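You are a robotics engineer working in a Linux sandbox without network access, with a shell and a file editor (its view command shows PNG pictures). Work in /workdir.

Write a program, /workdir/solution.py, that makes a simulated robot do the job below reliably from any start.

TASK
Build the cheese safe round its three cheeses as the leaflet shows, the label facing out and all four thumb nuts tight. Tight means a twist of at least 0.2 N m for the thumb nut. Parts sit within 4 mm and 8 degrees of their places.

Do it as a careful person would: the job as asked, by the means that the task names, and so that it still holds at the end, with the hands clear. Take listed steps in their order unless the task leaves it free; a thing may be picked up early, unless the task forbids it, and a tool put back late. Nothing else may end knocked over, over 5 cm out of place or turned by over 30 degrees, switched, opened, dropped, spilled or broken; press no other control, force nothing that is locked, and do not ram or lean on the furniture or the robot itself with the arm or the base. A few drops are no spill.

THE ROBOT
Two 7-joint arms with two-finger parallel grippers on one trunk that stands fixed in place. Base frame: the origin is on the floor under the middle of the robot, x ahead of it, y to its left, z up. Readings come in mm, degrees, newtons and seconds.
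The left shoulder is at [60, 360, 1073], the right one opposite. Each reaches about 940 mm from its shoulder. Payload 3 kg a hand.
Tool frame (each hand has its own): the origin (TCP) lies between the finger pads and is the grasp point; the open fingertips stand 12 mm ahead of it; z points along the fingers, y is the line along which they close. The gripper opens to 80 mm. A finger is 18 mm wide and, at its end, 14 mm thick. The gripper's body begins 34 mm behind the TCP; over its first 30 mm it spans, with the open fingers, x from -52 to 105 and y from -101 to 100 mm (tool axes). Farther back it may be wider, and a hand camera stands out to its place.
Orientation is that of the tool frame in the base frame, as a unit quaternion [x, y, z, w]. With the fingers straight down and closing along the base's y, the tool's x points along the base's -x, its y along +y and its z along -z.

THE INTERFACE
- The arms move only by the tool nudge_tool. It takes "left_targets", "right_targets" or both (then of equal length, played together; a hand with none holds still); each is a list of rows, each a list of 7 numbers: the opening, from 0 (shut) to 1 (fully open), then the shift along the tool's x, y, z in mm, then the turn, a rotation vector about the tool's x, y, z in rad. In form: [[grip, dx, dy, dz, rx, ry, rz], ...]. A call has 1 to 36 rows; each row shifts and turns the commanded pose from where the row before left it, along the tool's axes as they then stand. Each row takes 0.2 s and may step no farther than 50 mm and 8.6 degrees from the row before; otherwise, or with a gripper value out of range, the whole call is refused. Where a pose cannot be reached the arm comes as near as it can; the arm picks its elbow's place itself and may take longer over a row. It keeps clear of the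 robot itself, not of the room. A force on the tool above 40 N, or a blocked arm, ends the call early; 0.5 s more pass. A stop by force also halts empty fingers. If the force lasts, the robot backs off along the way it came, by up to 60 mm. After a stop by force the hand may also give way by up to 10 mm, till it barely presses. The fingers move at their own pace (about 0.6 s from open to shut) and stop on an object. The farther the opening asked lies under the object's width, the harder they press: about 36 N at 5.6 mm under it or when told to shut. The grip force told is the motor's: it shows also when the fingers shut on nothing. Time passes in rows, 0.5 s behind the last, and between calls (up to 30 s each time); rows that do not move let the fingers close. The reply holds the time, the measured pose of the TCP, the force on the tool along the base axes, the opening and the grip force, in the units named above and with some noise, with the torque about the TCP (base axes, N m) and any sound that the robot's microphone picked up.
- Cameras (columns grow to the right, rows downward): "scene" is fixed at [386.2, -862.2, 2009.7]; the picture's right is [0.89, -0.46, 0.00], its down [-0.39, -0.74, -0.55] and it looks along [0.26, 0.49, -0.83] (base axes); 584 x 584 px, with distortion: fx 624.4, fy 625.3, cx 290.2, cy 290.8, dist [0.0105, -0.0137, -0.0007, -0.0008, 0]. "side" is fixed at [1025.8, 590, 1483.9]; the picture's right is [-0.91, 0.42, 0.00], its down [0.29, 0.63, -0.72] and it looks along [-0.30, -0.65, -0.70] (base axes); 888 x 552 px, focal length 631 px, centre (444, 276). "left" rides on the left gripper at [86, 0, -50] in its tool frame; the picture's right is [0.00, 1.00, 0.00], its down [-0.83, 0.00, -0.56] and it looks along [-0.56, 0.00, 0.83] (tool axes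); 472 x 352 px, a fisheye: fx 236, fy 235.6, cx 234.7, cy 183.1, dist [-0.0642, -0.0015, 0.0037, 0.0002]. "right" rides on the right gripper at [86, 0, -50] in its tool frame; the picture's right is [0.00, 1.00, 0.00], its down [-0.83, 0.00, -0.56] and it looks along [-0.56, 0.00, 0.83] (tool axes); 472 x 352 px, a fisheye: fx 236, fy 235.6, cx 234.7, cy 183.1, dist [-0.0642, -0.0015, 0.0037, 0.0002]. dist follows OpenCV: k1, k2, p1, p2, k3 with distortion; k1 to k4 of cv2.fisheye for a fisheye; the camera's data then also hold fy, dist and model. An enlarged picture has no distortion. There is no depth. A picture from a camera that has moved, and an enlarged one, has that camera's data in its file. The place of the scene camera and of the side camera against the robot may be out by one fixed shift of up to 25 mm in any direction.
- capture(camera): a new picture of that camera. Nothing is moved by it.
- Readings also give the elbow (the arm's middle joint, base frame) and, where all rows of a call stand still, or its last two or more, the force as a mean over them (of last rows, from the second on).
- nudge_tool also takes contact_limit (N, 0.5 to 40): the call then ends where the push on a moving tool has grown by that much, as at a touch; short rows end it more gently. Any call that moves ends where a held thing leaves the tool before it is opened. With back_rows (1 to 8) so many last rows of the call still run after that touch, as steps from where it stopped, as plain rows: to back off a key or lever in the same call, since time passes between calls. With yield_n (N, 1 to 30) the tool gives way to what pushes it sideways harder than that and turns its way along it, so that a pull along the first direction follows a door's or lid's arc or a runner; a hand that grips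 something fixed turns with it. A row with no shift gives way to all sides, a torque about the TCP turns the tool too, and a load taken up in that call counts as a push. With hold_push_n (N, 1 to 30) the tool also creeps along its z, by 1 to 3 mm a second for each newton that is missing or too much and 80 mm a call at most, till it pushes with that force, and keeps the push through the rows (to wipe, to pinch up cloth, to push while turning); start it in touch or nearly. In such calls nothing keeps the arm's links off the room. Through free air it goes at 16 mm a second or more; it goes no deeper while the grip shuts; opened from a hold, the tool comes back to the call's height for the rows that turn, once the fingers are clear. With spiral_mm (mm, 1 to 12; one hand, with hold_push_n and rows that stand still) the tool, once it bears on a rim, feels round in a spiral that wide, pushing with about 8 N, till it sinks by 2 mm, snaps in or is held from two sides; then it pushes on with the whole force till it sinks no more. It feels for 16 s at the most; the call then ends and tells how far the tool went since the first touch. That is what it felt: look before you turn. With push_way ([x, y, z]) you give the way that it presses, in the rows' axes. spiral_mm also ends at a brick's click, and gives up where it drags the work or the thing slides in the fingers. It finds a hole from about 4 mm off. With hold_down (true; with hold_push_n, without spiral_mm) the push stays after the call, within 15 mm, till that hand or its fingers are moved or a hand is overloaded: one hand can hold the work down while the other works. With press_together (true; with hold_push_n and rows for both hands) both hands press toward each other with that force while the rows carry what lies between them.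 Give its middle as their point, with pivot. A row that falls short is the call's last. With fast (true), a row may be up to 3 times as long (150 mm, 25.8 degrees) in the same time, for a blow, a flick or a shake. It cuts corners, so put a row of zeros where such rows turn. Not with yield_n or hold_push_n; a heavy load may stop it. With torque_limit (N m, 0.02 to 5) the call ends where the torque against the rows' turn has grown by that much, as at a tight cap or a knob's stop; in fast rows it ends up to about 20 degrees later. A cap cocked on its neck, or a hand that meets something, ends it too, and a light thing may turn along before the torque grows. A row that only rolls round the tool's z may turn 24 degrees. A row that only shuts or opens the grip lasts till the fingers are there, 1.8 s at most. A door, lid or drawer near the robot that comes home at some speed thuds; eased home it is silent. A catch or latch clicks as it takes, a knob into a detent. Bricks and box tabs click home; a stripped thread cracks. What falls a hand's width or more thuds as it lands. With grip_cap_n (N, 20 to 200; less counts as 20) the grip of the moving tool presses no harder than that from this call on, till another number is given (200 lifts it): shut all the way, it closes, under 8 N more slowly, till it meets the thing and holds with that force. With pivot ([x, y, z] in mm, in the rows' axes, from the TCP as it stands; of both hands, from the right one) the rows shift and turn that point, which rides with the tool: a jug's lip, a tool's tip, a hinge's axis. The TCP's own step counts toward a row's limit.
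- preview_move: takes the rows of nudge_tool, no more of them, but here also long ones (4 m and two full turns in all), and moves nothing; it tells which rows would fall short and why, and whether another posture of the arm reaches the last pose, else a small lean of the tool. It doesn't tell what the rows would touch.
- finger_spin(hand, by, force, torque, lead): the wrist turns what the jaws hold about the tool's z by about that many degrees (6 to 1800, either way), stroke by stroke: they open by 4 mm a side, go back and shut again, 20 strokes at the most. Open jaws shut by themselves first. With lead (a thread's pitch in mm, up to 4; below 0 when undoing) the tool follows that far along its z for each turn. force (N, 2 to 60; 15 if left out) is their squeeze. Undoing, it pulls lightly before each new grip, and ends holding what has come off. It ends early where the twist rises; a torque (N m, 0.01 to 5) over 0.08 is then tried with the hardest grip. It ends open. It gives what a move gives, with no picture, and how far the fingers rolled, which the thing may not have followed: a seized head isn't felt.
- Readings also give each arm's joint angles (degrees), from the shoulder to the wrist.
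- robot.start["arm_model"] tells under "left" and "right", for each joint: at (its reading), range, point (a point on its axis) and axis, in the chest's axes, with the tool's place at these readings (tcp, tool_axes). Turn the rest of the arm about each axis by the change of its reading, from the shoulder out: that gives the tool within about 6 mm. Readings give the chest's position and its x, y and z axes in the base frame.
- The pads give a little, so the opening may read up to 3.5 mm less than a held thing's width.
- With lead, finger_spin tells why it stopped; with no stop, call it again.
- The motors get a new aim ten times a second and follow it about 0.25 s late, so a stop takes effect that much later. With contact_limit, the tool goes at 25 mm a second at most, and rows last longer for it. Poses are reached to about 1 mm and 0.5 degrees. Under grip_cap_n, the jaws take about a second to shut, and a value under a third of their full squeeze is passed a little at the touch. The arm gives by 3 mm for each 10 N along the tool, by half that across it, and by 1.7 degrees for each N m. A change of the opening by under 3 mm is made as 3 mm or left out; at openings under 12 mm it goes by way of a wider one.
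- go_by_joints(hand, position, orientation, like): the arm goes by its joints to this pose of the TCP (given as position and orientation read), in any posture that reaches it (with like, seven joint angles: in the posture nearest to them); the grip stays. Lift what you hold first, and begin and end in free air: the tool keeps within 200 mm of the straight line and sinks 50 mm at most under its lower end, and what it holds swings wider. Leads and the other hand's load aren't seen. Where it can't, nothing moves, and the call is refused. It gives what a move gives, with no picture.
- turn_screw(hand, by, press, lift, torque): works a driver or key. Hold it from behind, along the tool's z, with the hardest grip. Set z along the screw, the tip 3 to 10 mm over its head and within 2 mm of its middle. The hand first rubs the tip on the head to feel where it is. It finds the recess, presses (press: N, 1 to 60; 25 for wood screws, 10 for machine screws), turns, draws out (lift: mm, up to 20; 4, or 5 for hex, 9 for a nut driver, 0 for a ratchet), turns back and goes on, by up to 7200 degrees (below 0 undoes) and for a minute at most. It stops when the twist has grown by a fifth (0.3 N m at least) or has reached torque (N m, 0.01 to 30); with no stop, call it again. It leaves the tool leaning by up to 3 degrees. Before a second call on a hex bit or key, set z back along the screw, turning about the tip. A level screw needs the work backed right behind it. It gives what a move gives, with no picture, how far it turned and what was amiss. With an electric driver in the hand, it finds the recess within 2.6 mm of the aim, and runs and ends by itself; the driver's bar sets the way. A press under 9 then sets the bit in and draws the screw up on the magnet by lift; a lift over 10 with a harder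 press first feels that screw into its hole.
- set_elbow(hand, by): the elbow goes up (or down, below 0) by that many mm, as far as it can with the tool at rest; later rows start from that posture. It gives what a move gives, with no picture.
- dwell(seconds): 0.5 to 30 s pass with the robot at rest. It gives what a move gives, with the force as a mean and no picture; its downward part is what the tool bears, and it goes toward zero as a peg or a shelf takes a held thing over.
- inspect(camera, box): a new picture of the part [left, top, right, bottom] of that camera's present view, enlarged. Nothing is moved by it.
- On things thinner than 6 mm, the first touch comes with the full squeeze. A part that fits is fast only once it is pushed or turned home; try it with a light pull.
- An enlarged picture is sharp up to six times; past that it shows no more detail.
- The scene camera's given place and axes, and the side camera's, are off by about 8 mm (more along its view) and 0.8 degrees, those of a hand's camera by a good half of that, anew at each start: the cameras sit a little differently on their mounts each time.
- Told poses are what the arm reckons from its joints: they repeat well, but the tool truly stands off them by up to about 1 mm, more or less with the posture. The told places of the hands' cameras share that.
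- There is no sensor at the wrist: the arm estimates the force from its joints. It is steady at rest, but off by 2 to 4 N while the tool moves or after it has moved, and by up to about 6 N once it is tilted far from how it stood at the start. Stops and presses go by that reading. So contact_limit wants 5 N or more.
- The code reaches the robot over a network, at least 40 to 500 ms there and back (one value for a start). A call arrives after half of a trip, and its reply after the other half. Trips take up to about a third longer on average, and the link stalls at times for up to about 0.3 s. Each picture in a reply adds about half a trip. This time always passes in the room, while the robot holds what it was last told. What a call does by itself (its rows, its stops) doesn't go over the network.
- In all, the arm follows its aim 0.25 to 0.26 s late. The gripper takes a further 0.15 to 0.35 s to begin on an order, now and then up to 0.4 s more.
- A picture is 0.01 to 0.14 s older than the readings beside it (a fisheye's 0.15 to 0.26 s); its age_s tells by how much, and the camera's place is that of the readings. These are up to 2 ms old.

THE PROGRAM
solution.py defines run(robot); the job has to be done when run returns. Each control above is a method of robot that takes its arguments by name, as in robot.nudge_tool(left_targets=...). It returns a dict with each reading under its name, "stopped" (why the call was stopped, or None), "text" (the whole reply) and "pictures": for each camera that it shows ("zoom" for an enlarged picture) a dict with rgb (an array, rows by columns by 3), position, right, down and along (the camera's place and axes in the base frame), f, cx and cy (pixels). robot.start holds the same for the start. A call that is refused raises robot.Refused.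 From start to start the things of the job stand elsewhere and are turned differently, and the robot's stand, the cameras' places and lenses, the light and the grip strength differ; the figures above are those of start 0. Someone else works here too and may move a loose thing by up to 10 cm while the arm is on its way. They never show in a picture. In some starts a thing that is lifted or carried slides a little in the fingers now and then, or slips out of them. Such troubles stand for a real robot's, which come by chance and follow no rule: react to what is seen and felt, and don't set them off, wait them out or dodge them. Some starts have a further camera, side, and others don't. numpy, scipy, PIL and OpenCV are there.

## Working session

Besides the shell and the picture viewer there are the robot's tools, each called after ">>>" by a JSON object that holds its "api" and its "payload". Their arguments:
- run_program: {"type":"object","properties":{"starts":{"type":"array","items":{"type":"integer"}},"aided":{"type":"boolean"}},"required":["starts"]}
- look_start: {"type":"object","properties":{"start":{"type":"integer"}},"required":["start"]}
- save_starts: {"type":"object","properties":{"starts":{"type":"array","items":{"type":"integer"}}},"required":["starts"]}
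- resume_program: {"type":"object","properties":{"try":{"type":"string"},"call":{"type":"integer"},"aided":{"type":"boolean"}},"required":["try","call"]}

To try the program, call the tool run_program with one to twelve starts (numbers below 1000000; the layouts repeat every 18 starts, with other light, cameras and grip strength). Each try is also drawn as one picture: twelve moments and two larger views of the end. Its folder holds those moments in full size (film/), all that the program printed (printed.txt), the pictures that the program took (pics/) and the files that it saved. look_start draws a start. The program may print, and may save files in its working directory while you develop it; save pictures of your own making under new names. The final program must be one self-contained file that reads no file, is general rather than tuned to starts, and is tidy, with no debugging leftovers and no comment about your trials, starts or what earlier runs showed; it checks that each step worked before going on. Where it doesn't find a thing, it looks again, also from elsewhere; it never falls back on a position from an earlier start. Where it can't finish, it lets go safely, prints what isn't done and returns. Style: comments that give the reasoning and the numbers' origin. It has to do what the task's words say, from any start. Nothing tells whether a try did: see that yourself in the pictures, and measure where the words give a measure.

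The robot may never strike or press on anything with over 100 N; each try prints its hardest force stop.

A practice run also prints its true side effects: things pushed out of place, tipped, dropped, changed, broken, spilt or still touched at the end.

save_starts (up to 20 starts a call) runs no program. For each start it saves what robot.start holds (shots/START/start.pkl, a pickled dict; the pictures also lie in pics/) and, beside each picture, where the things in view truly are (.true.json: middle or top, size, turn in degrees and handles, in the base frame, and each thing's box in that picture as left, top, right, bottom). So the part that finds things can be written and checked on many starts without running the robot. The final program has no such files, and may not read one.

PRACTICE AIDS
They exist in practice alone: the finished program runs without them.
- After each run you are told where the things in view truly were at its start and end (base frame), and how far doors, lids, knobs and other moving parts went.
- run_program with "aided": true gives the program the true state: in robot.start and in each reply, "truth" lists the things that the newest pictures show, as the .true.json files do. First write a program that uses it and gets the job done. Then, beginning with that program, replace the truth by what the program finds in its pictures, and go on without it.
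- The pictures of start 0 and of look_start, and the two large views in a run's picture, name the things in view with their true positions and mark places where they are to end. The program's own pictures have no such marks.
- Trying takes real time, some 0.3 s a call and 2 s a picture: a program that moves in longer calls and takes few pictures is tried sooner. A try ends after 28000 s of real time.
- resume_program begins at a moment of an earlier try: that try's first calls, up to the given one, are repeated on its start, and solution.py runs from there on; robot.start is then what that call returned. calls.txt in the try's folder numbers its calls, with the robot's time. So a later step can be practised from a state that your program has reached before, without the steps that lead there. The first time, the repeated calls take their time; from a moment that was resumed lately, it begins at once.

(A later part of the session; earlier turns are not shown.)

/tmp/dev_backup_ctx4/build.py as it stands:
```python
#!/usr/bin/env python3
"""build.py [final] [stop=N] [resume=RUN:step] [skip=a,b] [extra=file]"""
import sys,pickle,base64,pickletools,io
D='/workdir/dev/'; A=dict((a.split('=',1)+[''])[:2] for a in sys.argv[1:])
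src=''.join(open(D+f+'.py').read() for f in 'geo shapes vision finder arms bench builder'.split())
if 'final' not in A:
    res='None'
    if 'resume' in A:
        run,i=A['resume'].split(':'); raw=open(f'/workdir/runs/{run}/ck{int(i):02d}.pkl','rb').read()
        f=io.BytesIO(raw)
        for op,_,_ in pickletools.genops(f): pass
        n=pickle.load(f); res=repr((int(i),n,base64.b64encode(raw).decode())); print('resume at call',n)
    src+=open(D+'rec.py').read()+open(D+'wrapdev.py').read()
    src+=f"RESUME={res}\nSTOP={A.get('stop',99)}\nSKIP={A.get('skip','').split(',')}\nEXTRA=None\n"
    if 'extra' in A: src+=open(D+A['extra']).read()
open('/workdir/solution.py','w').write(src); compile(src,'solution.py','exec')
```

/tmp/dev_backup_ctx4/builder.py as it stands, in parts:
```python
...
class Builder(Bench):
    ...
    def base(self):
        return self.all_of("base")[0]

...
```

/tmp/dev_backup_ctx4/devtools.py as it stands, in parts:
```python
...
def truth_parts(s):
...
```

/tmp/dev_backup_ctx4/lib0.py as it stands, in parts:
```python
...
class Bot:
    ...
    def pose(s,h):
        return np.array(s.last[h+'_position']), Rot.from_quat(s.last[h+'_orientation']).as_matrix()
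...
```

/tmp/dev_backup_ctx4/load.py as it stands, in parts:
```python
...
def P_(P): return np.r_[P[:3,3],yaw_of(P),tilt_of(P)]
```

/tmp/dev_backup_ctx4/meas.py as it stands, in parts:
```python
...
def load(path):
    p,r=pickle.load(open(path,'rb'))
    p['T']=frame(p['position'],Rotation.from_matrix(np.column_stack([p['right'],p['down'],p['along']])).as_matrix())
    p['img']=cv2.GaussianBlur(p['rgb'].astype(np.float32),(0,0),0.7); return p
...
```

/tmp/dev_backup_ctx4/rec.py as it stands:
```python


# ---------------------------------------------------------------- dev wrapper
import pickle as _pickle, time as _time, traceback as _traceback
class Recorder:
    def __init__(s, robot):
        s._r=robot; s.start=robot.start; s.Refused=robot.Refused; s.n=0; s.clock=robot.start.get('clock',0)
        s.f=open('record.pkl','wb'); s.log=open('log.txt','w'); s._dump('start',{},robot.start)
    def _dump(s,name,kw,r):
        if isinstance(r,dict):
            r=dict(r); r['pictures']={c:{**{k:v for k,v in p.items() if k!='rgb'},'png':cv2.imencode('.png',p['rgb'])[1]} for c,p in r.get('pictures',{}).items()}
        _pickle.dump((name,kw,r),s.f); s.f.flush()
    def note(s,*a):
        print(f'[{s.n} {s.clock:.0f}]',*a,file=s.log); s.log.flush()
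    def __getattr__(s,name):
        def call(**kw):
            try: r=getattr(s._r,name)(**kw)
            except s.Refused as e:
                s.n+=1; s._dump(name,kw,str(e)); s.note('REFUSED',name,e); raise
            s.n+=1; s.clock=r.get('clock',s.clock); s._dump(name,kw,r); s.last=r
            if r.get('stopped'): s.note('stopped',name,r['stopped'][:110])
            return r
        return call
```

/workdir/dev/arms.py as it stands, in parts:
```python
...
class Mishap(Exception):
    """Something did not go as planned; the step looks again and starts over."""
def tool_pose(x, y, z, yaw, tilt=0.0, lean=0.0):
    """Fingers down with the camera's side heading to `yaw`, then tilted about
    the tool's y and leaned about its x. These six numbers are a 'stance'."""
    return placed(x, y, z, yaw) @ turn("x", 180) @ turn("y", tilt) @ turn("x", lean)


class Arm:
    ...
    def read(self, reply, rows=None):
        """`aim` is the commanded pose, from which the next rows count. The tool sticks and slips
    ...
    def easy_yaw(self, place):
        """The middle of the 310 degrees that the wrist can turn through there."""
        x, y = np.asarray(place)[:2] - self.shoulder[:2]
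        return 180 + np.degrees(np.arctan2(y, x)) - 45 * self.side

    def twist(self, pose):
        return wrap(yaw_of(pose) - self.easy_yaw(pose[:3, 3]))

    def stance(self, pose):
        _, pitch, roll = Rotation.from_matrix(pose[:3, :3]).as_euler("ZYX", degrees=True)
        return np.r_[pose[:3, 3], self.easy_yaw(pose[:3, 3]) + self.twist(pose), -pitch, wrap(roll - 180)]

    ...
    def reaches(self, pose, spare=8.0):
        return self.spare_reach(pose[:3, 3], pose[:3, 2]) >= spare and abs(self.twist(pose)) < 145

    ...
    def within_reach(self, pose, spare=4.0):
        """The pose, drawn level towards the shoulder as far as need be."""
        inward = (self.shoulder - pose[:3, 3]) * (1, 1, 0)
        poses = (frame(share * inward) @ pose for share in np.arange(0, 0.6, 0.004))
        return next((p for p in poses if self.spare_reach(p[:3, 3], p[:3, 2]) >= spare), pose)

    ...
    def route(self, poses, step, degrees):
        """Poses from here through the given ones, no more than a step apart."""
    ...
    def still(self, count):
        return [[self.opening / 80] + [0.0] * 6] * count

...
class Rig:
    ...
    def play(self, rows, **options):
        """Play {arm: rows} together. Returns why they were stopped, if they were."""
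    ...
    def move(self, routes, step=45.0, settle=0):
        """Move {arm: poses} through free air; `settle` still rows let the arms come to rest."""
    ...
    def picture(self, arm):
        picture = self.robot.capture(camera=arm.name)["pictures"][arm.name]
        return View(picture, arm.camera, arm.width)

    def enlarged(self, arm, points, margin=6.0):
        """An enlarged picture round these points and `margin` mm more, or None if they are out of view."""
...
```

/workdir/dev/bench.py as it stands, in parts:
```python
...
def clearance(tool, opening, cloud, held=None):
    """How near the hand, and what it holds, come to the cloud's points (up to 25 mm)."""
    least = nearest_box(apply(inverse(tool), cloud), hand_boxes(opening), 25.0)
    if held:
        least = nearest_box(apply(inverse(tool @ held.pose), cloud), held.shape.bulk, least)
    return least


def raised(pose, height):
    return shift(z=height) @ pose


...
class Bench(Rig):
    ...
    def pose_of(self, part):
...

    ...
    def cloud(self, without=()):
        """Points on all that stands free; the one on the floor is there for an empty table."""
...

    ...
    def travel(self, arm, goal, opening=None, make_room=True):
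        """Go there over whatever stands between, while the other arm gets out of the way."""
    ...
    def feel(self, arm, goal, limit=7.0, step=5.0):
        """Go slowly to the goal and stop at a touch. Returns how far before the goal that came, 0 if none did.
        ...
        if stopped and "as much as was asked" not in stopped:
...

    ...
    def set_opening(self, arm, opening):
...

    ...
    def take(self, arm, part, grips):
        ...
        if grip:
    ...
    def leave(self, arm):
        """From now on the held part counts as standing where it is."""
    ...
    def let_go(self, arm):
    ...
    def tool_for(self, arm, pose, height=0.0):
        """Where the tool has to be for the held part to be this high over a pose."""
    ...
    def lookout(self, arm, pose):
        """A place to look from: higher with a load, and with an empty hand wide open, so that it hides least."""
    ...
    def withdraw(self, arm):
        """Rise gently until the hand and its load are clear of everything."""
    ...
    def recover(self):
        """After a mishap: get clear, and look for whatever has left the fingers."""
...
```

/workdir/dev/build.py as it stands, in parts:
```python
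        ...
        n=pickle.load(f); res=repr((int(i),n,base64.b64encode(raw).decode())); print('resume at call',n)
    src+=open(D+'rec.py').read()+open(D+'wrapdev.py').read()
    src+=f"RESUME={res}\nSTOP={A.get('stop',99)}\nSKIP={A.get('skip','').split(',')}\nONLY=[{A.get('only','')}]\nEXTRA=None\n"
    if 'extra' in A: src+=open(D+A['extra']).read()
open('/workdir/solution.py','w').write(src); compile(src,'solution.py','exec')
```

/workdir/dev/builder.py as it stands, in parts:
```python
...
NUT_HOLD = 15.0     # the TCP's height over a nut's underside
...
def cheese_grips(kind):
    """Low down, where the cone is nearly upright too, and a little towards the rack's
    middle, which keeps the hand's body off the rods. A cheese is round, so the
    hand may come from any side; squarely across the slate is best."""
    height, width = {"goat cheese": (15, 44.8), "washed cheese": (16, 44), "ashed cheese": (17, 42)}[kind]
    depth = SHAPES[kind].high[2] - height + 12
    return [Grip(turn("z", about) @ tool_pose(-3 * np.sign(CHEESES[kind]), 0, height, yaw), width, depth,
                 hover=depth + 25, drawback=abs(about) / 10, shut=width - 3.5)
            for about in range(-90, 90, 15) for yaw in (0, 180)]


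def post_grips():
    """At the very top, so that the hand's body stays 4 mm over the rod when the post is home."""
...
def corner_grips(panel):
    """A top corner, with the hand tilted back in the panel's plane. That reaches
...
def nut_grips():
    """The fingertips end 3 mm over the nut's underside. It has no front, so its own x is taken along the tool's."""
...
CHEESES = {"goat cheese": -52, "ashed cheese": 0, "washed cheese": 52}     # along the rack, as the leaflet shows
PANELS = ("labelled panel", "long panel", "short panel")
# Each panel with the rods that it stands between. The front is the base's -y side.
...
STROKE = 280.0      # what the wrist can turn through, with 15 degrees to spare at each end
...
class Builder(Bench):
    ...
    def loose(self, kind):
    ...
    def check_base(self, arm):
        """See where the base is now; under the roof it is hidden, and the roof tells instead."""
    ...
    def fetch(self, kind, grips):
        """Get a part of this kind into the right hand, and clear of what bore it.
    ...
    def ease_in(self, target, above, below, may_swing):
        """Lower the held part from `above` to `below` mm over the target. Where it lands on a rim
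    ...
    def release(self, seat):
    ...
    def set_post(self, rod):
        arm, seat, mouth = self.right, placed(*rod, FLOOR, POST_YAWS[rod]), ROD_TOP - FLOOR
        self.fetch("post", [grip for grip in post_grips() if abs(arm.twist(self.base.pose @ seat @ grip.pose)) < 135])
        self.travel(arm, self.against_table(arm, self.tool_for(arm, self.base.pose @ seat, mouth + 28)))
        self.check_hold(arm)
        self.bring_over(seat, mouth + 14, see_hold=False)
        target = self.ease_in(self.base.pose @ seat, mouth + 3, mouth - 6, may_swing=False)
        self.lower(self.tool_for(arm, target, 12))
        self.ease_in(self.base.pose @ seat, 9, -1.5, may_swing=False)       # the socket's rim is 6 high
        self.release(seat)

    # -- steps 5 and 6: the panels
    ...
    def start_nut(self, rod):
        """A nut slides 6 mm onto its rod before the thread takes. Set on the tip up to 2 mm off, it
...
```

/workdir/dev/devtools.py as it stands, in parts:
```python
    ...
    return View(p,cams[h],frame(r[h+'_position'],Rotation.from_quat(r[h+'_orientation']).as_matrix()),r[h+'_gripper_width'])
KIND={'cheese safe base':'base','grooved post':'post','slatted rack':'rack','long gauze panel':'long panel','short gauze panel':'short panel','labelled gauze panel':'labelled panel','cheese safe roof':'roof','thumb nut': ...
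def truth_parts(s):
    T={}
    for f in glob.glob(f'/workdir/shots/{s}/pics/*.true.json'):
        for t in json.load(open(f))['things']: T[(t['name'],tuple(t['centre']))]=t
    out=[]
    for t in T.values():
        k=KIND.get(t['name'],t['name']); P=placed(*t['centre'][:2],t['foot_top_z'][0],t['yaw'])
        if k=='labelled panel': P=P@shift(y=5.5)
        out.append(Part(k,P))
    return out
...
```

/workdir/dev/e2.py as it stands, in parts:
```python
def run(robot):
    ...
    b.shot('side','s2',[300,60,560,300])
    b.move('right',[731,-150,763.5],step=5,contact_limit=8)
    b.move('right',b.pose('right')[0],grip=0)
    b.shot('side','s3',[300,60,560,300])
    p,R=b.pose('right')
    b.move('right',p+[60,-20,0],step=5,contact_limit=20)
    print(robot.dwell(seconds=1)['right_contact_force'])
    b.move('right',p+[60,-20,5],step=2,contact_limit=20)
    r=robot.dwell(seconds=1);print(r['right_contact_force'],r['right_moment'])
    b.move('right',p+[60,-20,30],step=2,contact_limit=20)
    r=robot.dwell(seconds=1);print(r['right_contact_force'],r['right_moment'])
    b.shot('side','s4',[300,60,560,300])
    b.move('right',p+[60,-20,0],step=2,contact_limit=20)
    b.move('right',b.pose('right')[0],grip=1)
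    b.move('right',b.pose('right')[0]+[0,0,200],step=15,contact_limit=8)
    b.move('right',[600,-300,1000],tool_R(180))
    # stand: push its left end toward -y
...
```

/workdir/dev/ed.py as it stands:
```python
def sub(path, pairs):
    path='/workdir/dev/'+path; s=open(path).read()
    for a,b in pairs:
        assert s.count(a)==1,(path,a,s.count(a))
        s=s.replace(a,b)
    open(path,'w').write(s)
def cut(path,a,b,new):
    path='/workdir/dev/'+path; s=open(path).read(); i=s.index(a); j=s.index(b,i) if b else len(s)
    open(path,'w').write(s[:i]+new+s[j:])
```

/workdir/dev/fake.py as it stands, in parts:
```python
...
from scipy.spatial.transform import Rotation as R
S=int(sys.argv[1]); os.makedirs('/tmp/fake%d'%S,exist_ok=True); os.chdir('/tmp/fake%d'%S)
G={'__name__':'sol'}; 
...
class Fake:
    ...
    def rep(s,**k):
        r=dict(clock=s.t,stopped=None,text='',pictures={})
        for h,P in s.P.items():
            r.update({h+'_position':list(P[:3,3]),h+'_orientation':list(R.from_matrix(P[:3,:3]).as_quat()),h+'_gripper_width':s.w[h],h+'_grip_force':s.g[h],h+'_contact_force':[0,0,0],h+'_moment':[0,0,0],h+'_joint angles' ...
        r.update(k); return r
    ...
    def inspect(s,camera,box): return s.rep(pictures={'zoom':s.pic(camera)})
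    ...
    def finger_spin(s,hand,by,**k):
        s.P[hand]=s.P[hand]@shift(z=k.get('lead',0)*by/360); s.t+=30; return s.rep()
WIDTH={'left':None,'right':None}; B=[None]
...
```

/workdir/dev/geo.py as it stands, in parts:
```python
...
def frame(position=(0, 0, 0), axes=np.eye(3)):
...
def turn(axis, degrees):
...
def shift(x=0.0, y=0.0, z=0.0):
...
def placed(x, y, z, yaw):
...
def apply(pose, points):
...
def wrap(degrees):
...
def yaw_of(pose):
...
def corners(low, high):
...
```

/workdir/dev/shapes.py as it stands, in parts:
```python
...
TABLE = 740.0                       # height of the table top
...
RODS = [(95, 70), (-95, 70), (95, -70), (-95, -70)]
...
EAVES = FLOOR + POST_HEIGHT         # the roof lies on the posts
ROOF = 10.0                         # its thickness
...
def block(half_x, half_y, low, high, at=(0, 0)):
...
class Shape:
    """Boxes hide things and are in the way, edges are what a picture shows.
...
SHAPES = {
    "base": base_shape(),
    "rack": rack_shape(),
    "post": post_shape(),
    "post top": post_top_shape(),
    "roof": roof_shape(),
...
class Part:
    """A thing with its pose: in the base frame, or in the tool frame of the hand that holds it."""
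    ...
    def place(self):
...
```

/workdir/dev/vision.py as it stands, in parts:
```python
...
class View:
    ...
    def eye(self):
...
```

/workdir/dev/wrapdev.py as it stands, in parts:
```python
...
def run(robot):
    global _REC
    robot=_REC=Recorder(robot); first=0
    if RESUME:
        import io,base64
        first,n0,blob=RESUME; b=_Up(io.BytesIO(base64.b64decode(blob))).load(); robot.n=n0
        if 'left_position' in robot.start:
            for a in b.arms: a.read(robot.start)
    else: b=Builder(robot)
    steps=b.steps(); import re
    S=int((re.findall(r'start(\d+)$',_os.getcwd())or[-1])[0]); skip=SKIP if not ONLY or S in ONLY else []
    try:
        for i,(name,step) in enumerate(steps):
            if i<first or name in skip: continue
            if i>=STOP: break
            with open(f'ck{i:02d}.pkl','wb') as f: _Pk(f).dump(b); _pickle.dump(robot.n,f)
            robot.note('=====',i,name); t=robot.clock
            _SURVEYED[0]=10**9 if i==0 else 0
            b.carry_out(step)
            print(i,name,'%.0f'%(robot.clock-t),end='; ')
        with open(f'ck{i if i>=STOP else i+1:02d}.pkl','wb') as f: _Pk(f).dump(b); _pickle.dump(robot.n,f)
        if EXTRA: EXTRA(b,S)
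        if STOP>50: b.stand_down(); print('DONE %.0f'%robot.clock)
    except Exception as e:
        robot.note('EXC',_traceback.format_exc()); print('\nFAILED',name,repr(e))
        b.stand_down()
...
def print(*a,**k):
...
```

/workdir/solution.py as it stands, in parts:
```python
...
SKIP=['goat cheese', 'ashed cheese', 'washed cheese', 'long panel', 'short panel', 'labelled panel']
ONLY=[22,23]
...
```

```bash
cd /workdir; python3 - <<'E'
exec(open('/workdir/dev/ed.py').read())
sub('builder.py',[("""        self.ease_in(self.base.pose @ seat, 9, -1.5, may_swing=False)       # the socket's rim is 6 high
        self.release(seat)
""","""        self.stir_in(self.base.pose @ seat)
        self.release(seat)

    def stir_in(self, target):
        \"\"\"The socket has less play than the rod, so the post often lands on its rim, 6 mm high. Lightly
        pressed, and swung round its top by a degree, its foot goes round the rod until it drops in.\"\"\"
        arm = self.right
        for press in (0.6, 1.0, 0.3, 1.4, 0.6, 1.0):
            if self.feel(arm, self.tool_for(arm, target, -1.5), 6.0, 1.5) < 4:
                return
            pressed = self.tool_for(arm, target, self.pose_of(arm.held)[2, 3] - target[2, 3] - press)
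            swings = [turn("z", way) @ turn("y", 1.0) @ turn("z", -way) for way in range(0, 540, 45)]
            self.move({arm: [pressed @ swing for swing in swings] + [pressed]})
        raise Mishap("the post doesn't go into its socket")
""")])
sub('wrapdev.py',[("skip=SKIP if not ONLY or S in ONLY else []","skip=globals().get('SKIPS',{}).get(S,SKIP if not ONLY or S in ONLY else [])")])
E
cat > dev/x4.py <<'E'
_ALL=[n for n in ['goat cheese','ashed cheese','washed cheese','long panel','short panel','labelled panel']+[f'nut {i}' for i in (1,2,3,4)]]
SKIPS={s:_ALL for s in (21,23)}|{s:_ALL+['roof']+[f'post {i}' for i in (1,2,3,4)] for s in (0,5,2,3)}
_NAME={'post':'grooved post','nut':'thumb nut','long panel':'long gauze panel','short panel':'short gauze panel','labelled panel':'labelled gauze panel','base':'cheese safe base','roof':'cheese safe roof'}
def _things(R):
    t=R.last.get('truth') or []
    return t['things'] if isinstance(t,dict) else t
def _tr(R,kind,near,skip=()):
    c=[t for t in _things(R) if t['name']==_NAME.get(kind,kind) and all(np.linalg.norm(np.array(t['centre'])-s)>4 for s in skip)]
    return min(c,key=lambda t:np.linalg.norm(np.array(t['centre'])-near)) if c else None
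def _s(t): return t and {k:v for k,v in t.items() if k not in('box','size','name')}
def _extra(r): return {k:v for k,v in r.items() if k[:4] not in ('left','ches','text','pict','righ','trut')}
def nuts(b,S):
    arm=b.right; R=b.robot; N=R.note
    def look(tag=''):
        M=np.array(R.last['right_moment']); R.inspect(camera='right',box=[190,130,280,220])
        t=_tr(R,'nut',arm.pose[:3,3]); o=_tr(R,'roof',arm.pose[:3,3])
        N('T',tag,'toolyaw %.1f'%arm.stance(arm.pose)[3],'z %.1f'%arm.pose[2,3],'Mz',M[2],'w',arm.width,'g',arm.squeeze,_s(t),o and o['yaw'])
        return t['yaw'] if t else None
    def back(nut,shut,to=STROKE/2):
        arm.opening=33.; up=tool_pose(*arm.aim[:2,3],nut.place[2]+NUT_HOLD,yaw_of(arm.aim))
        rows=arm.still(1)+arm.rows([up],5.)+arm.roll(arm.twist(arm.aim)-to); arm.opening=shut; b.play({arm:rows+arm.still(1)})
    def roll(nut,deg,step,still=0):
        seated=b.base.place[2]+EAVES+ROOF; lead=min(deg/360,nut.place[2]-seated)
        b.play({arm:arm.rows([raised(arm.aim,-lead)],1.)+arm.roll(deg,step)+arm.still(still)}); nut.pose=raised(nut.pose,-lead)
    def probe(nut):
        back(nut,0.); look('probe')
        for k in range(3):
            for j in range(3): roll(nut,2,2,2); look('+2')
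            b.set_opening(arm,33); look('open'); b.set_opening(arm,0); look('shut')
        for j in range(3): roll(nut,20,4,2); look('+20')
        b.set_opening(arm,33); look('open')
    def spin(nut,**k):
        r=R.finger_spin(hand='right',lead=1.0,**k); arm.read(r); N('SPIN',k,_extra(r),r['text'][:400].replace('\n',' ')); arm.opening=arm.width; look('spun')
        nut.pose=shift(*nut.place[:2],max(arm.pose[2,3]-NUT_HOLD,b.base.place[2]+EAVES+ROOF)); return r
    for i,proto in enumerate({21:'13',23:'42'}[S]):
        N('=====',21+i,'proto',proto)
        nut=b.start_nut(RODS[i]); b.leave(arm); look('started')
        if i==0: N('TRUTHKEYS',type(R.last.get('truth')),str(R.last.get('truth'))[:600])
        if proto in '13':
            for k in range(7): back(nut,22.); roll(nut,STROKE,23.9); look('stroke')
        if proto=='1':
            done=0
            for k in range(4):
                back(nut,22.); y=look('back')
                for j in range(7):
                    roll(nut,40,10,2); y2=look('+40')
                    done+=abs(wrap(y-y2))<25; y=y2
                    if done>1: break
                if done>1: break
            probe(nut)
        if proto=='3':
            for k in range(3):
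                r=spin(nut,by=500,force=15,torque=.3)
                if r['fingers rolled']<490: break
            probe(nut)
        if proto=='4':
            for k in range(11): back(nut,0.); roll(nut,STROKE,23.9,2); look('stroke')
            probe(nut)
        if proto=='2':
            for k in range(4): back(nut,22.); roll(nut,STROKE,23.9); look('stroke')
            for k in range(2):
                r=spin(nut,by=1500,force=25,torque=.25)
                if r['fingers rolled']<1490: break
            probe(nut)
        b.let_go(arm); b.check_base(arm); nut.seat=shift(*RODS[i],EAVES+ROOF); b.look(arm,[nut])
def _drop(b,arm,part,spot,height,tilt=0,way=(30,0,20)):
    R=b.robot; N=R.note; others=[p.place+(0,0,p.shape.high[2]/2) if not hasattr(p,'c') else p.c for p in b.parts if p is not part]
    goal=b.tool_for(arm,placed(*spot,TABLE+height,yaw_of(b.pose_of(part))))
    if abs(arm.twist(goal))>100: goal=b.tool_for(arm,placed(*spot,TABLE+height,yaw_of(b.pose_of(part))-arm.twist(goal)))
    b.travel(arm,goal)
    if tilt: b.move({arm:[goal@turn('y',-tilt)]})
    kind=part.kind; b.leave(arm); arm.opening=60.; b.play({arm:arm.rows([frame(way)@arm.aim],8.)+arm.still(3)}); N('DROP',kind,spot,height,tilt)
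    part.pose=placed(*spot,TABLE,0); b.withdraw(arm); t=None
    for tw in (-70,0,70):
        p=np.r_[spot,TABLE]; b.travel(arm,b.lookout(arm,tool_pose(*spot,1010,arm.easy_yaw(p)+tw)@shift(50))); b.picture(arm); t=_tr(R,kind,p,others) or t; N('T far',kind,_s(t))
    part.kind='dropped'
    if not t or t['centre'][2]<700: part.pose=shift(0,0,0); part.c=np.zeros(3); return None
    c=part.c=np.array(t['centre']); r=np.linalg.norm(part.shape.high-part.shape.low)/2*.8; h=t['foot_top_z'][1]-TABLE
    part.shape=Shape([block(r,r,0,h)]); part.pose=placed(*c[:2],TABLE,0); SHAPES['d%d'%len(SHAPES)]=part.shape
    cl=b.cloud()
    for tw,z in ((-45,60),(45,60)):
        P=tool_pose(*c[:2],TABLE+h+z,arm.easy_yaw(c)+tw)
        while clearance(P,80,cl)<12: P=raised(P,10)
        b.travel(arm,arm.within_reach(P,10)); b.enlarged(arm,c+corners((-r,-r,-10),(r,r,10)),10); t=_tr(R,kind,c,others) or t; N('T near',kind,_s(t))
    return t
def drops(b,S):
    R=b.robot; N=R.note; arm=b.right
    plan=[('goat cheese',(780,-230),110,60*(S==0)),('ashed cheese',(790,-130),110,50*(S==5)),('washed cheese',(740,-60),110,60*(S==5)),
          ('nut',(720,-250),150,0),('nut',(800,-200),150,60),('nut',(760,-100),80,0),('nut',(720,-170),30,60*(S==0)),('post',(760,-170),120,0),('post',(740,-40),10,0)]
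    for i,(kind,spot,h,tilt) in enumerate(plan):
        N('=====',21+i,kind)
        try:
            part=b.fetch(kind,nut_grips() if kind=='nut' else post_grips() if kind=='post' else cheese_grips(kind))
            _drop(b,arm,part,spot,h,tilt,(0,40,20) if h>10 else (0,60,0))
        except Mishap as e: N('MISHAP',e); b.recover()
def panels(b,S):
    R=b.robot; N=R.note; L=b.left
    for i,(kind,spot) in enumerate({2:[('labelled panel',(780,-80)),('short panel',(740,-60))],3:[('short panel',(780,-80)),('labelled panel',(740,-60))]}[S]):
        N('=====',21+i,kind)
        panel=min(b.loose(kind),key=lambda p:np.linalg.norm(p.place-L.shoulder)); b.take(L,panel,corner_grips(panel)); b.feel(L,raised(L.aim,32),limit=10.)
        end=-np.sign(L.grip.pose[0,3]); b.travel(L,b.tool_for(L,placed(*spot,TABLE+60,-90*end))); b.move({L:[L.aim@turn('x',(8 if S==2 else -8))]})
        half=panel.shape.high[0]; others=[p.place+(0,0,61.5) for p in b.parts if p is not panel]
        b.leave(L); L.opening=60.; b.play({L:L.rows([L.aim@shift(z=-60)],15.)+L.still(3)}); panel.pose=placed(*spot,TABLE,0); t=None
        arm=b.right
        for tw in (-70,0,70):
            p=np.r_[spot,TABLE]; b.travel(arm,b.lookout(arm,tool_pose(*spot,1010,arm.easy_yaw(p)+tw)@shift(50))); b.picture(arm); t=_tr(R,kind,p,others) or t; N('T far',kind,_s(t))
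        panel.kind='dropped'; c=np.array(t['centre']); F=placed(*c,t['yaw']); panel.pose=F@turn('x',90)@shift(z=-61.5)
        if F[0,1]<0: F=F@turn('z',180)
        yaw=yaw_of(F)%180; rail=apply(F,(0,-54.5,0)); yaw+=180*(abs(arm.twist(placed(*rail,yaw)))>abs(arm.twist(placed(*rail,yaw+180))))
        top=t['foot_top_z'][1]; G=tool_pose(*rail[:2],top+12,yaw)
        b.travel(arm,raised(G,70),26.); b.enlarged(arm,apply(panel.pose,panel.shape.skin),10); N('T near',_s(_tr(R,kind,c,others)))
        b.move({arm:[raised(G,4)]}); b.feel(arm,raised(G,-22),6.,1.0); N('TOUCH tip z',arm.pose[2,3]-12); b.enlarged(arm,apply(arm.pose,corners((-25,-25,0),(25,25,14))),5)
        b.move({arm:[raised(arm.pose,.2)]},settle=1); b.set_opening(arm,0.); b.enlarged(arm,apply(arm.pose,corners((-25,-25,0),(25,25,14))),5)
        def T(tag): b.picture(arm); N('T',tag,'w',arm.width,_s(_tr(R,kind,arm.pose[:3,3],others)))
        T('shut')
        for h,st in ((8,2),(20,5),(100,15)):
            b.play({arm:arm.rows([raised(arm.aim,h)],st)+arm.still(2)}); T('up%d'%h)
        if arm.width>8:
            b.play({arm:arm.rows([tool_pose(620,-100,TABLE+150,270)],25.)+arm.still(2)}); T('moved')
            for lean in (45,90):
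                N('stop',b.play({arm:arm.rows([tool_pose(620,-100,TABLE+150,270,0,lean)],25.,6.)+arm.still(2)}),arm.joints); T('lean%d'%lean)
            b.play({arm:arm.rows([tool_pose(620,-100,TABLE+150,270)],25.,6.)+arm.still(2)}); T('back')
            b.play({arm:arm.rows([tool_pose(640,-600+0*i,TABLE+250,270)],35.)}) if 0 else None
            b.play({arm:arm.rows([tool_pose(840,-330 ,TABLE+200,200)],25.)}); b.play({arm:arm.rows([tool_pose(840,-330,TABLE+60,200)],25.)}) if 0 else None
        b.set_opening(arm,40.); b.play({arm:arm.still(3)}); T('dropped'); b.travel(arm,arm.rest)
    N('===== 25 reach')
    for arm,y,yaw,sg in ((b.right,-150,270,1),(b.left,20,90,-1)):
        b.travel(arm,tool_pose(620,y,1000,yaw),60.)
        for st in ((560,y,980,yaw,0,45*sg),(500,y,950,yaw,0,90*sg),(490,y,745,yaw,0,90*sg),(500,y,950,yaw,0,90*sg),(620,y,1000,yaw,0,0)):
            N('stop',b.play({arm:arm.rows([tool_pose(*st)],35.)+arm.still(1)}),arm.joints)
        e=arm.easy_yaw((680,y))
        for yw in (e-70,e,e+70):
            for tilt in (-70,0,40,0):
                N('stop',round(yw-e),tilt,b.play({arm:arm.rows([tool_pose(680,y,1000,yw,tilt)],35.)+arm.still(1)}),arm.joints)
        b.travel(arm,arm.rest)
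def EXTRA(b,S):
    (nuts if S in(21,23) else drops if S in(0,5) else panels)(b,S)
E
python3 dev/build.py extra=x4.py; python3 - <<'E'
exec(open('/workdir/dev/load.py').read())
g=corner_grips(Part('long panel',np.eye(4)))[0]; print(g.pose)
print(tool_pose(0,0,0,0,-45)[:3,:3]); print(tool_pose(0,0,0,270,0,90)[:3,:3])
for s in (2,3,0,5):
    print(s,[(p.kind[:5],P_(p.pose)[[0,1,3]].round().tolist()) for p in truth_parts(s)])
E
```

```text
[[ -0.82   0.     0.57 -75.  ]
 [  0.     1.     0.     0.  ]
 [ -0.57   0.    -0.82 113.4 ]
 [  0.     0.     0.     1.  ]]
[[ 0.71  0.   -0.71]
 [-0.   -1.   -0.  ]
 [-0.71  0.   -0.71]]
[[-0. -0.  1.]
 [-1.  0. -0.]
 [ 0. -1. -0.]]
2 [('base', [817.0, -90.0, -93.0]), ('post', [682.0, 125.0, -95.0]), ('post', [719.0, 208.0, 103.0]), ('post', [605.0, 259.0, 19.0]), ('post', [773.0, 374.0, 141.0]), ('rack', [644.0, -400.0, -90.0]), ('goat ', [621.0, -164.0, -96.0]), ('ashed', [613.0, -239.0, -96.0]), ('washe', [629.0, -90.0, -96.0]), ('long ', [881.0, 273.0, -25.0]), ('short', [859.0, 226.0, -25.0]), ('short', [838.0, 178.0, -25.0]), ('label', [816.0, 131.0, -25.0]), ('roof', [839.0, -368.0, -74.0]), ('nut', [612.0, -1.0, -82.0]), ('nut', [594.0, 101.0, -92.0])]
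3 [('base', [839.0, -75.0, -70.0]), ('post', [593.0, 106.0, -66.0]), ('post', [704.0, 159.0, 63.0]), ('post', [590.0, 171.0, -11.0]), ('post', [675.0, 240.0, 156.0]), ('rack', [659.0, -440.0, -94.0]), ('goat ', [619.0, -204.0, -96.0]), ('ashed', [611.0, -279.0, -96.0]), ('washe', [626.0, -130.0, -96.0]), ('long ', [833.0, 321.0, 4.0]), ('short', [837.0, 269.0, 4.0]), ('short', [841.0, 217.0, 4.0]), ('label', [845.0, 165.0, 4.0]), ('roof', [851.0, -442.0, -104.0]), ('nut', [604.0, 0.0, -58.0]), ('nut', [593.0, -51.0, -67.0])]
0 [('base', [801.0, -130.0, -88.0]), ('post', [770.0, 196.0, -58.0]), ('post', [627.0, 131.0, 57.0]), ('post', [747.0, 125.0, -6.0]), ('post', [639.0, 236.0, -154.0]), ('rack', [616.0, -448.0, -92.0]), ('goat ', [641.0, -193.0, -89.0]), ('ashed', [642.0, -268.0, -89.0]), ('washe', [639.0, -118.0, -89.0]), ('long ', [864.0, 286.0, 9.0]), ('short', [872.0, 235.0, 9.0]), ('short', [880.0, 184.0, 9.0]), ('label', [887.0, 132.0, 9.0]), ('roof', [832.0, -442.0, -101.0]), ('nut', [620.0, -21.0, -112.0]), ('nut', [599.0, 32.0, -76.0])]
5 [('base', [812.0, -137.0, -98.0]), ('post', [653.0, 123.0, -115.0]), ('post', [687.0, 187.0, 81.0]), ('post', [738.0, 275.0, 11.0]), ('post', [741.0, 352.0, -152.0]), ('rack', [648.0, -477.0, -103.0]), ('goat ', [631.0, -170.0, -95.0]), ('ashed', [624.0, -245.0, -95.0]), ('washe', [638.0, -95.0, -95.0]), ('long ', [850.0, 229.0, 25.0]), ('short', [872.0, 182.0, 25.0]), ('short', [894.0, 135.0, 25.0]), ('label', [916.0, 87.0, 25.0]), ('roof', [845.0, -411.0, -85.0]), ('nut', [622.0, -15.0, -64.0]), ('nut', [735.0, 132.0, -107.0])]
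```

```bash
cd /workdir; python3 - <<'E'
exec(open('/workdir/dev/ed.py').read())
sub('x4.py',[("""    if tilt: b.move({arm:[goal@turn('y',-tilt)]})
""","""    cl=b.cloud()
    for yw in (0,40,-40,80,-80,120,-120) if tilt else ():
        g=goal@turn('z',yw)@turn('y',tilt)
        if arm.reaches(g,20) and all(clearance(p,arm.opening,cl,arm.held)>15 for p in arm.route([g],10,5)): b.move({arm:[g]}); break
"""),("{2:[('labelled panel',(780,-80)),('short panel',(740,-60))],3:[('short panel',(780,-80)),('labelled panel',(740,-60))]}","{2:[('labelled panel',(710,-120)),('short panel',(700,10))],3:[('labelled panel',(785,-100)),('short panel',(785,10))]}"),
("""            b.play({arm:arm.rows([tool_pose(640,-600+0*i,TABLE+250,270)],35.)}) if 0 else None
            b.play({arm:arm.rows([tool_pose(840,-330 ,TABLE+200,200)],25.)}); b.play({arm:arm.rows([tool_pose(840,-330,TABLE+60,200)],25.)}) if 0 else None
""","""            b.play({arm:arm.rows([tool_pose(760,-220,TABLE+100,270),tool_pose(760,-220,TABLE+45,270)],25.)})
"""),
("""    (nuts if S in(21,23) else drops if S in(0,5) else panels)(b,S)""","""    (nuts if S in(21,23) else drops if S in(0,5) else panels)(b,S)""")])
E
python3 dev/build.py extra=x4.py
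cat > /tmp/fk.py <<'E'
import re
s=open('/workdir/dev/fake.py').read()
s=s.replace("r=dict(clock=s.t,stopped=None,text='',pictures={})","r=dict(clock=s.t,stopped=None,text='',pictures={},truth=[dict(name=n,centre=[740,-100,750],yaw=s.n*40,foot_top_z=[740,760]) for n in ('thumb nut','grooved post','goat cheese','ashed cheese','washed cheese','short gauze panel','labelled gauze panel')])")
s=s.replace("s.t+=30; return s.rep()","s.t+=30; return s.rep(**{'fingers rolled':100})")
s=s.replace("os.makedirs('/tmp/fake%d'%S,exist_ok=True); os.chdir('/tmp/fake%d'%S)","os.makedirs('/tmp/fake_start%d'%S,exist_ok=True); os.chdir('/tmp/fake_start%d'%S); S%=18")
open('/workdir/dev/fake.py','w').write(s)
E
python3 /tmp/fk.py; for s in 21 23 0 2 3; do (python3 dev/fake.py $s 2>&1 | tail -12 | cut -c1-250 > /tmp/o$s) & done; wait; tail -n 12 /tmp/o21 /tmp/o23 /tmp/o0 /tmp/o2 /tmp/o3
```

```text
==> /tmp/o21 <==
0 look round 0; 1 clear the roof out of the way 19; 2 bring the base within reach 14; 3 rack 25; 4 slide the base to the work place 14; 8 post 1 33; 9 post 2 36; 10 post 3 48; 11 post 4 49; 16 roof 28; DONE 641

sim 640.5999999999995 moves 250 pics 144 cpu 7.738422155380249


==> /tmp/o23 <==
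0 look round 0; 1 clear the roof out of the way 20; 2 bring the base within reach 0; 3 rack 22; 4 slide the base to the work place 15; 8 post 1 32; 9 post 2 48; 10 post 3 51; 11 post 4 48; 16 roof 28; DONE 556

sim 556.2000000000004 moves 223 pics 114 cpu 6.95339298248291


==> /tmp/o0 <==
0 look round 0; 1 clear the roof out of the way 19; 2 bring the base within reach 0; 3 rack 22; 4 slide the base to the work place 16; DONE 325

sim 324.70000000000016 moves 139 pics 53 cpu 7.002335071563721


==> /tmp/o2 <==
0 look round 0; 1 clear the roof out of the way 21; 2 bring the base within reach 0; 3 rack 22; 4 slide the base to the work place 15;   !! out of reach right [ 680.   -150.   1000.    173.71   40.      0.  ]
  !! out of reach left [ 680.     20.   1000.     36.26  -70.     -0.  ]
  !! out of reach left [ 680.     20.   1000.    106.26   40.     -0.  ]
  !! out of reach left [ 680.     20.   1000.    176.26   40.     -0.  ]
DONE 280

sim 279.59999999999997 moves 116 pics 36 cpu 4.174877882003784


==> /tmp/o3 <==
  File "solution.py", line 1283, in tool_for
    return raised(pose, height) @ inverse(arm.held.pose)
                                          ^^^^^^^^^^^^^
AttributeError: 'NoneType' object has no attribute 'pose'

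[86 131] PRINT 
FAILED nut 4 AttributeError("'NoneType' object has no attribute 'pose'")
[87 132] play l1 [ 640.  470. 1052.  180.   -0.    0.] w60.0 g0 F[0 0 0] M[0 0 0]  
[88 133] play l2 [ 640.  470. 1020.  180.   -0.    0.] w60.0 g0 F[0 0 0] M[0 0 0]  
[89 134] play r1 [ 630. -540. 1020.  180.   -0.   -0.] w40.0 g0 F[0 0 0] M[0 0 0]  
[90 135] play r2 [ 630. -540. 1020.  180.   -0.    0.] w40.0 g0 F[0 0 0] M[0 0 0]  
```

```bash
cd /workdir; for s in 1 4 6 7 11 13; do sed "s/(0,5,2,3)/(0,5,2,$s)/; s/,3:\[('labelled/,$s:[('labelled/" dev/x4.py > dev/x4t.py; python3 dev/build.py extra=x4t.py; cp solution.py /tmp/sol_$s.py; sed "s#/workdir/solution.py#/tmp/sol_$s.py#" dev/fake.py > /tmp/fake_$s.py; (python3 /tmp/fake_$s.py $s 2>&1 | grep -v '!!' | grep 'DONE\|FAILED' | cut -c1-200 > /tmp/o$s) & done; wait; tail -n 2 /tmp/o1 /tmp/o4 /tmp/o6 /tmp/o7 /tmp/o11 /tmp/o13
```

```text
==> /tmp/o1 <==
FAILED nut 4 AttributeError("'NoneType' object has no attribute 'pose'")
FAILED nut 4 AttributeError("'NoneType' object has no attribute 'pose'")

==> /tmp/o4 <==
DONE 285

==> /tmp/o6 <==
FAILED nut 4 AttributeError("'NoneType' object has no attribute 'pose'")
FAILED nut 4 AttributeError("'NoneType' object has no attribute 'pose'")

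==> /tmp/o7 <==
FAILED nut 4 AttributeError("'NoneType' object has no attribute 'pose'")
FAILED nut 4 AttributeError("'NoneType' object has no attribute 'pose'")

==> /tmp/o11 <==
FAILED nut 4 AttributeError("'NoneType' object has no attribute 'pose'")
FAILED nut 4 AttributeError("'NoneType' object has no attribute 'pose'")

==> /tmp/o13 <==
FAILED nut 4 AttributeError("'NoneType' object has no attribute 'pose'")
FAILED nut 4 AttributeError("'NoneType' object has no attribute 'pose'")
```

```bash
cd /workdir; sed -i "s/(0,5,2,3)/(0,5,2,4)/; s/,3:\[('labelled/,4:[('labelled/" dev/x4.py; python3 dev/build.py extra=x4.py
```

```text
(no output)
```

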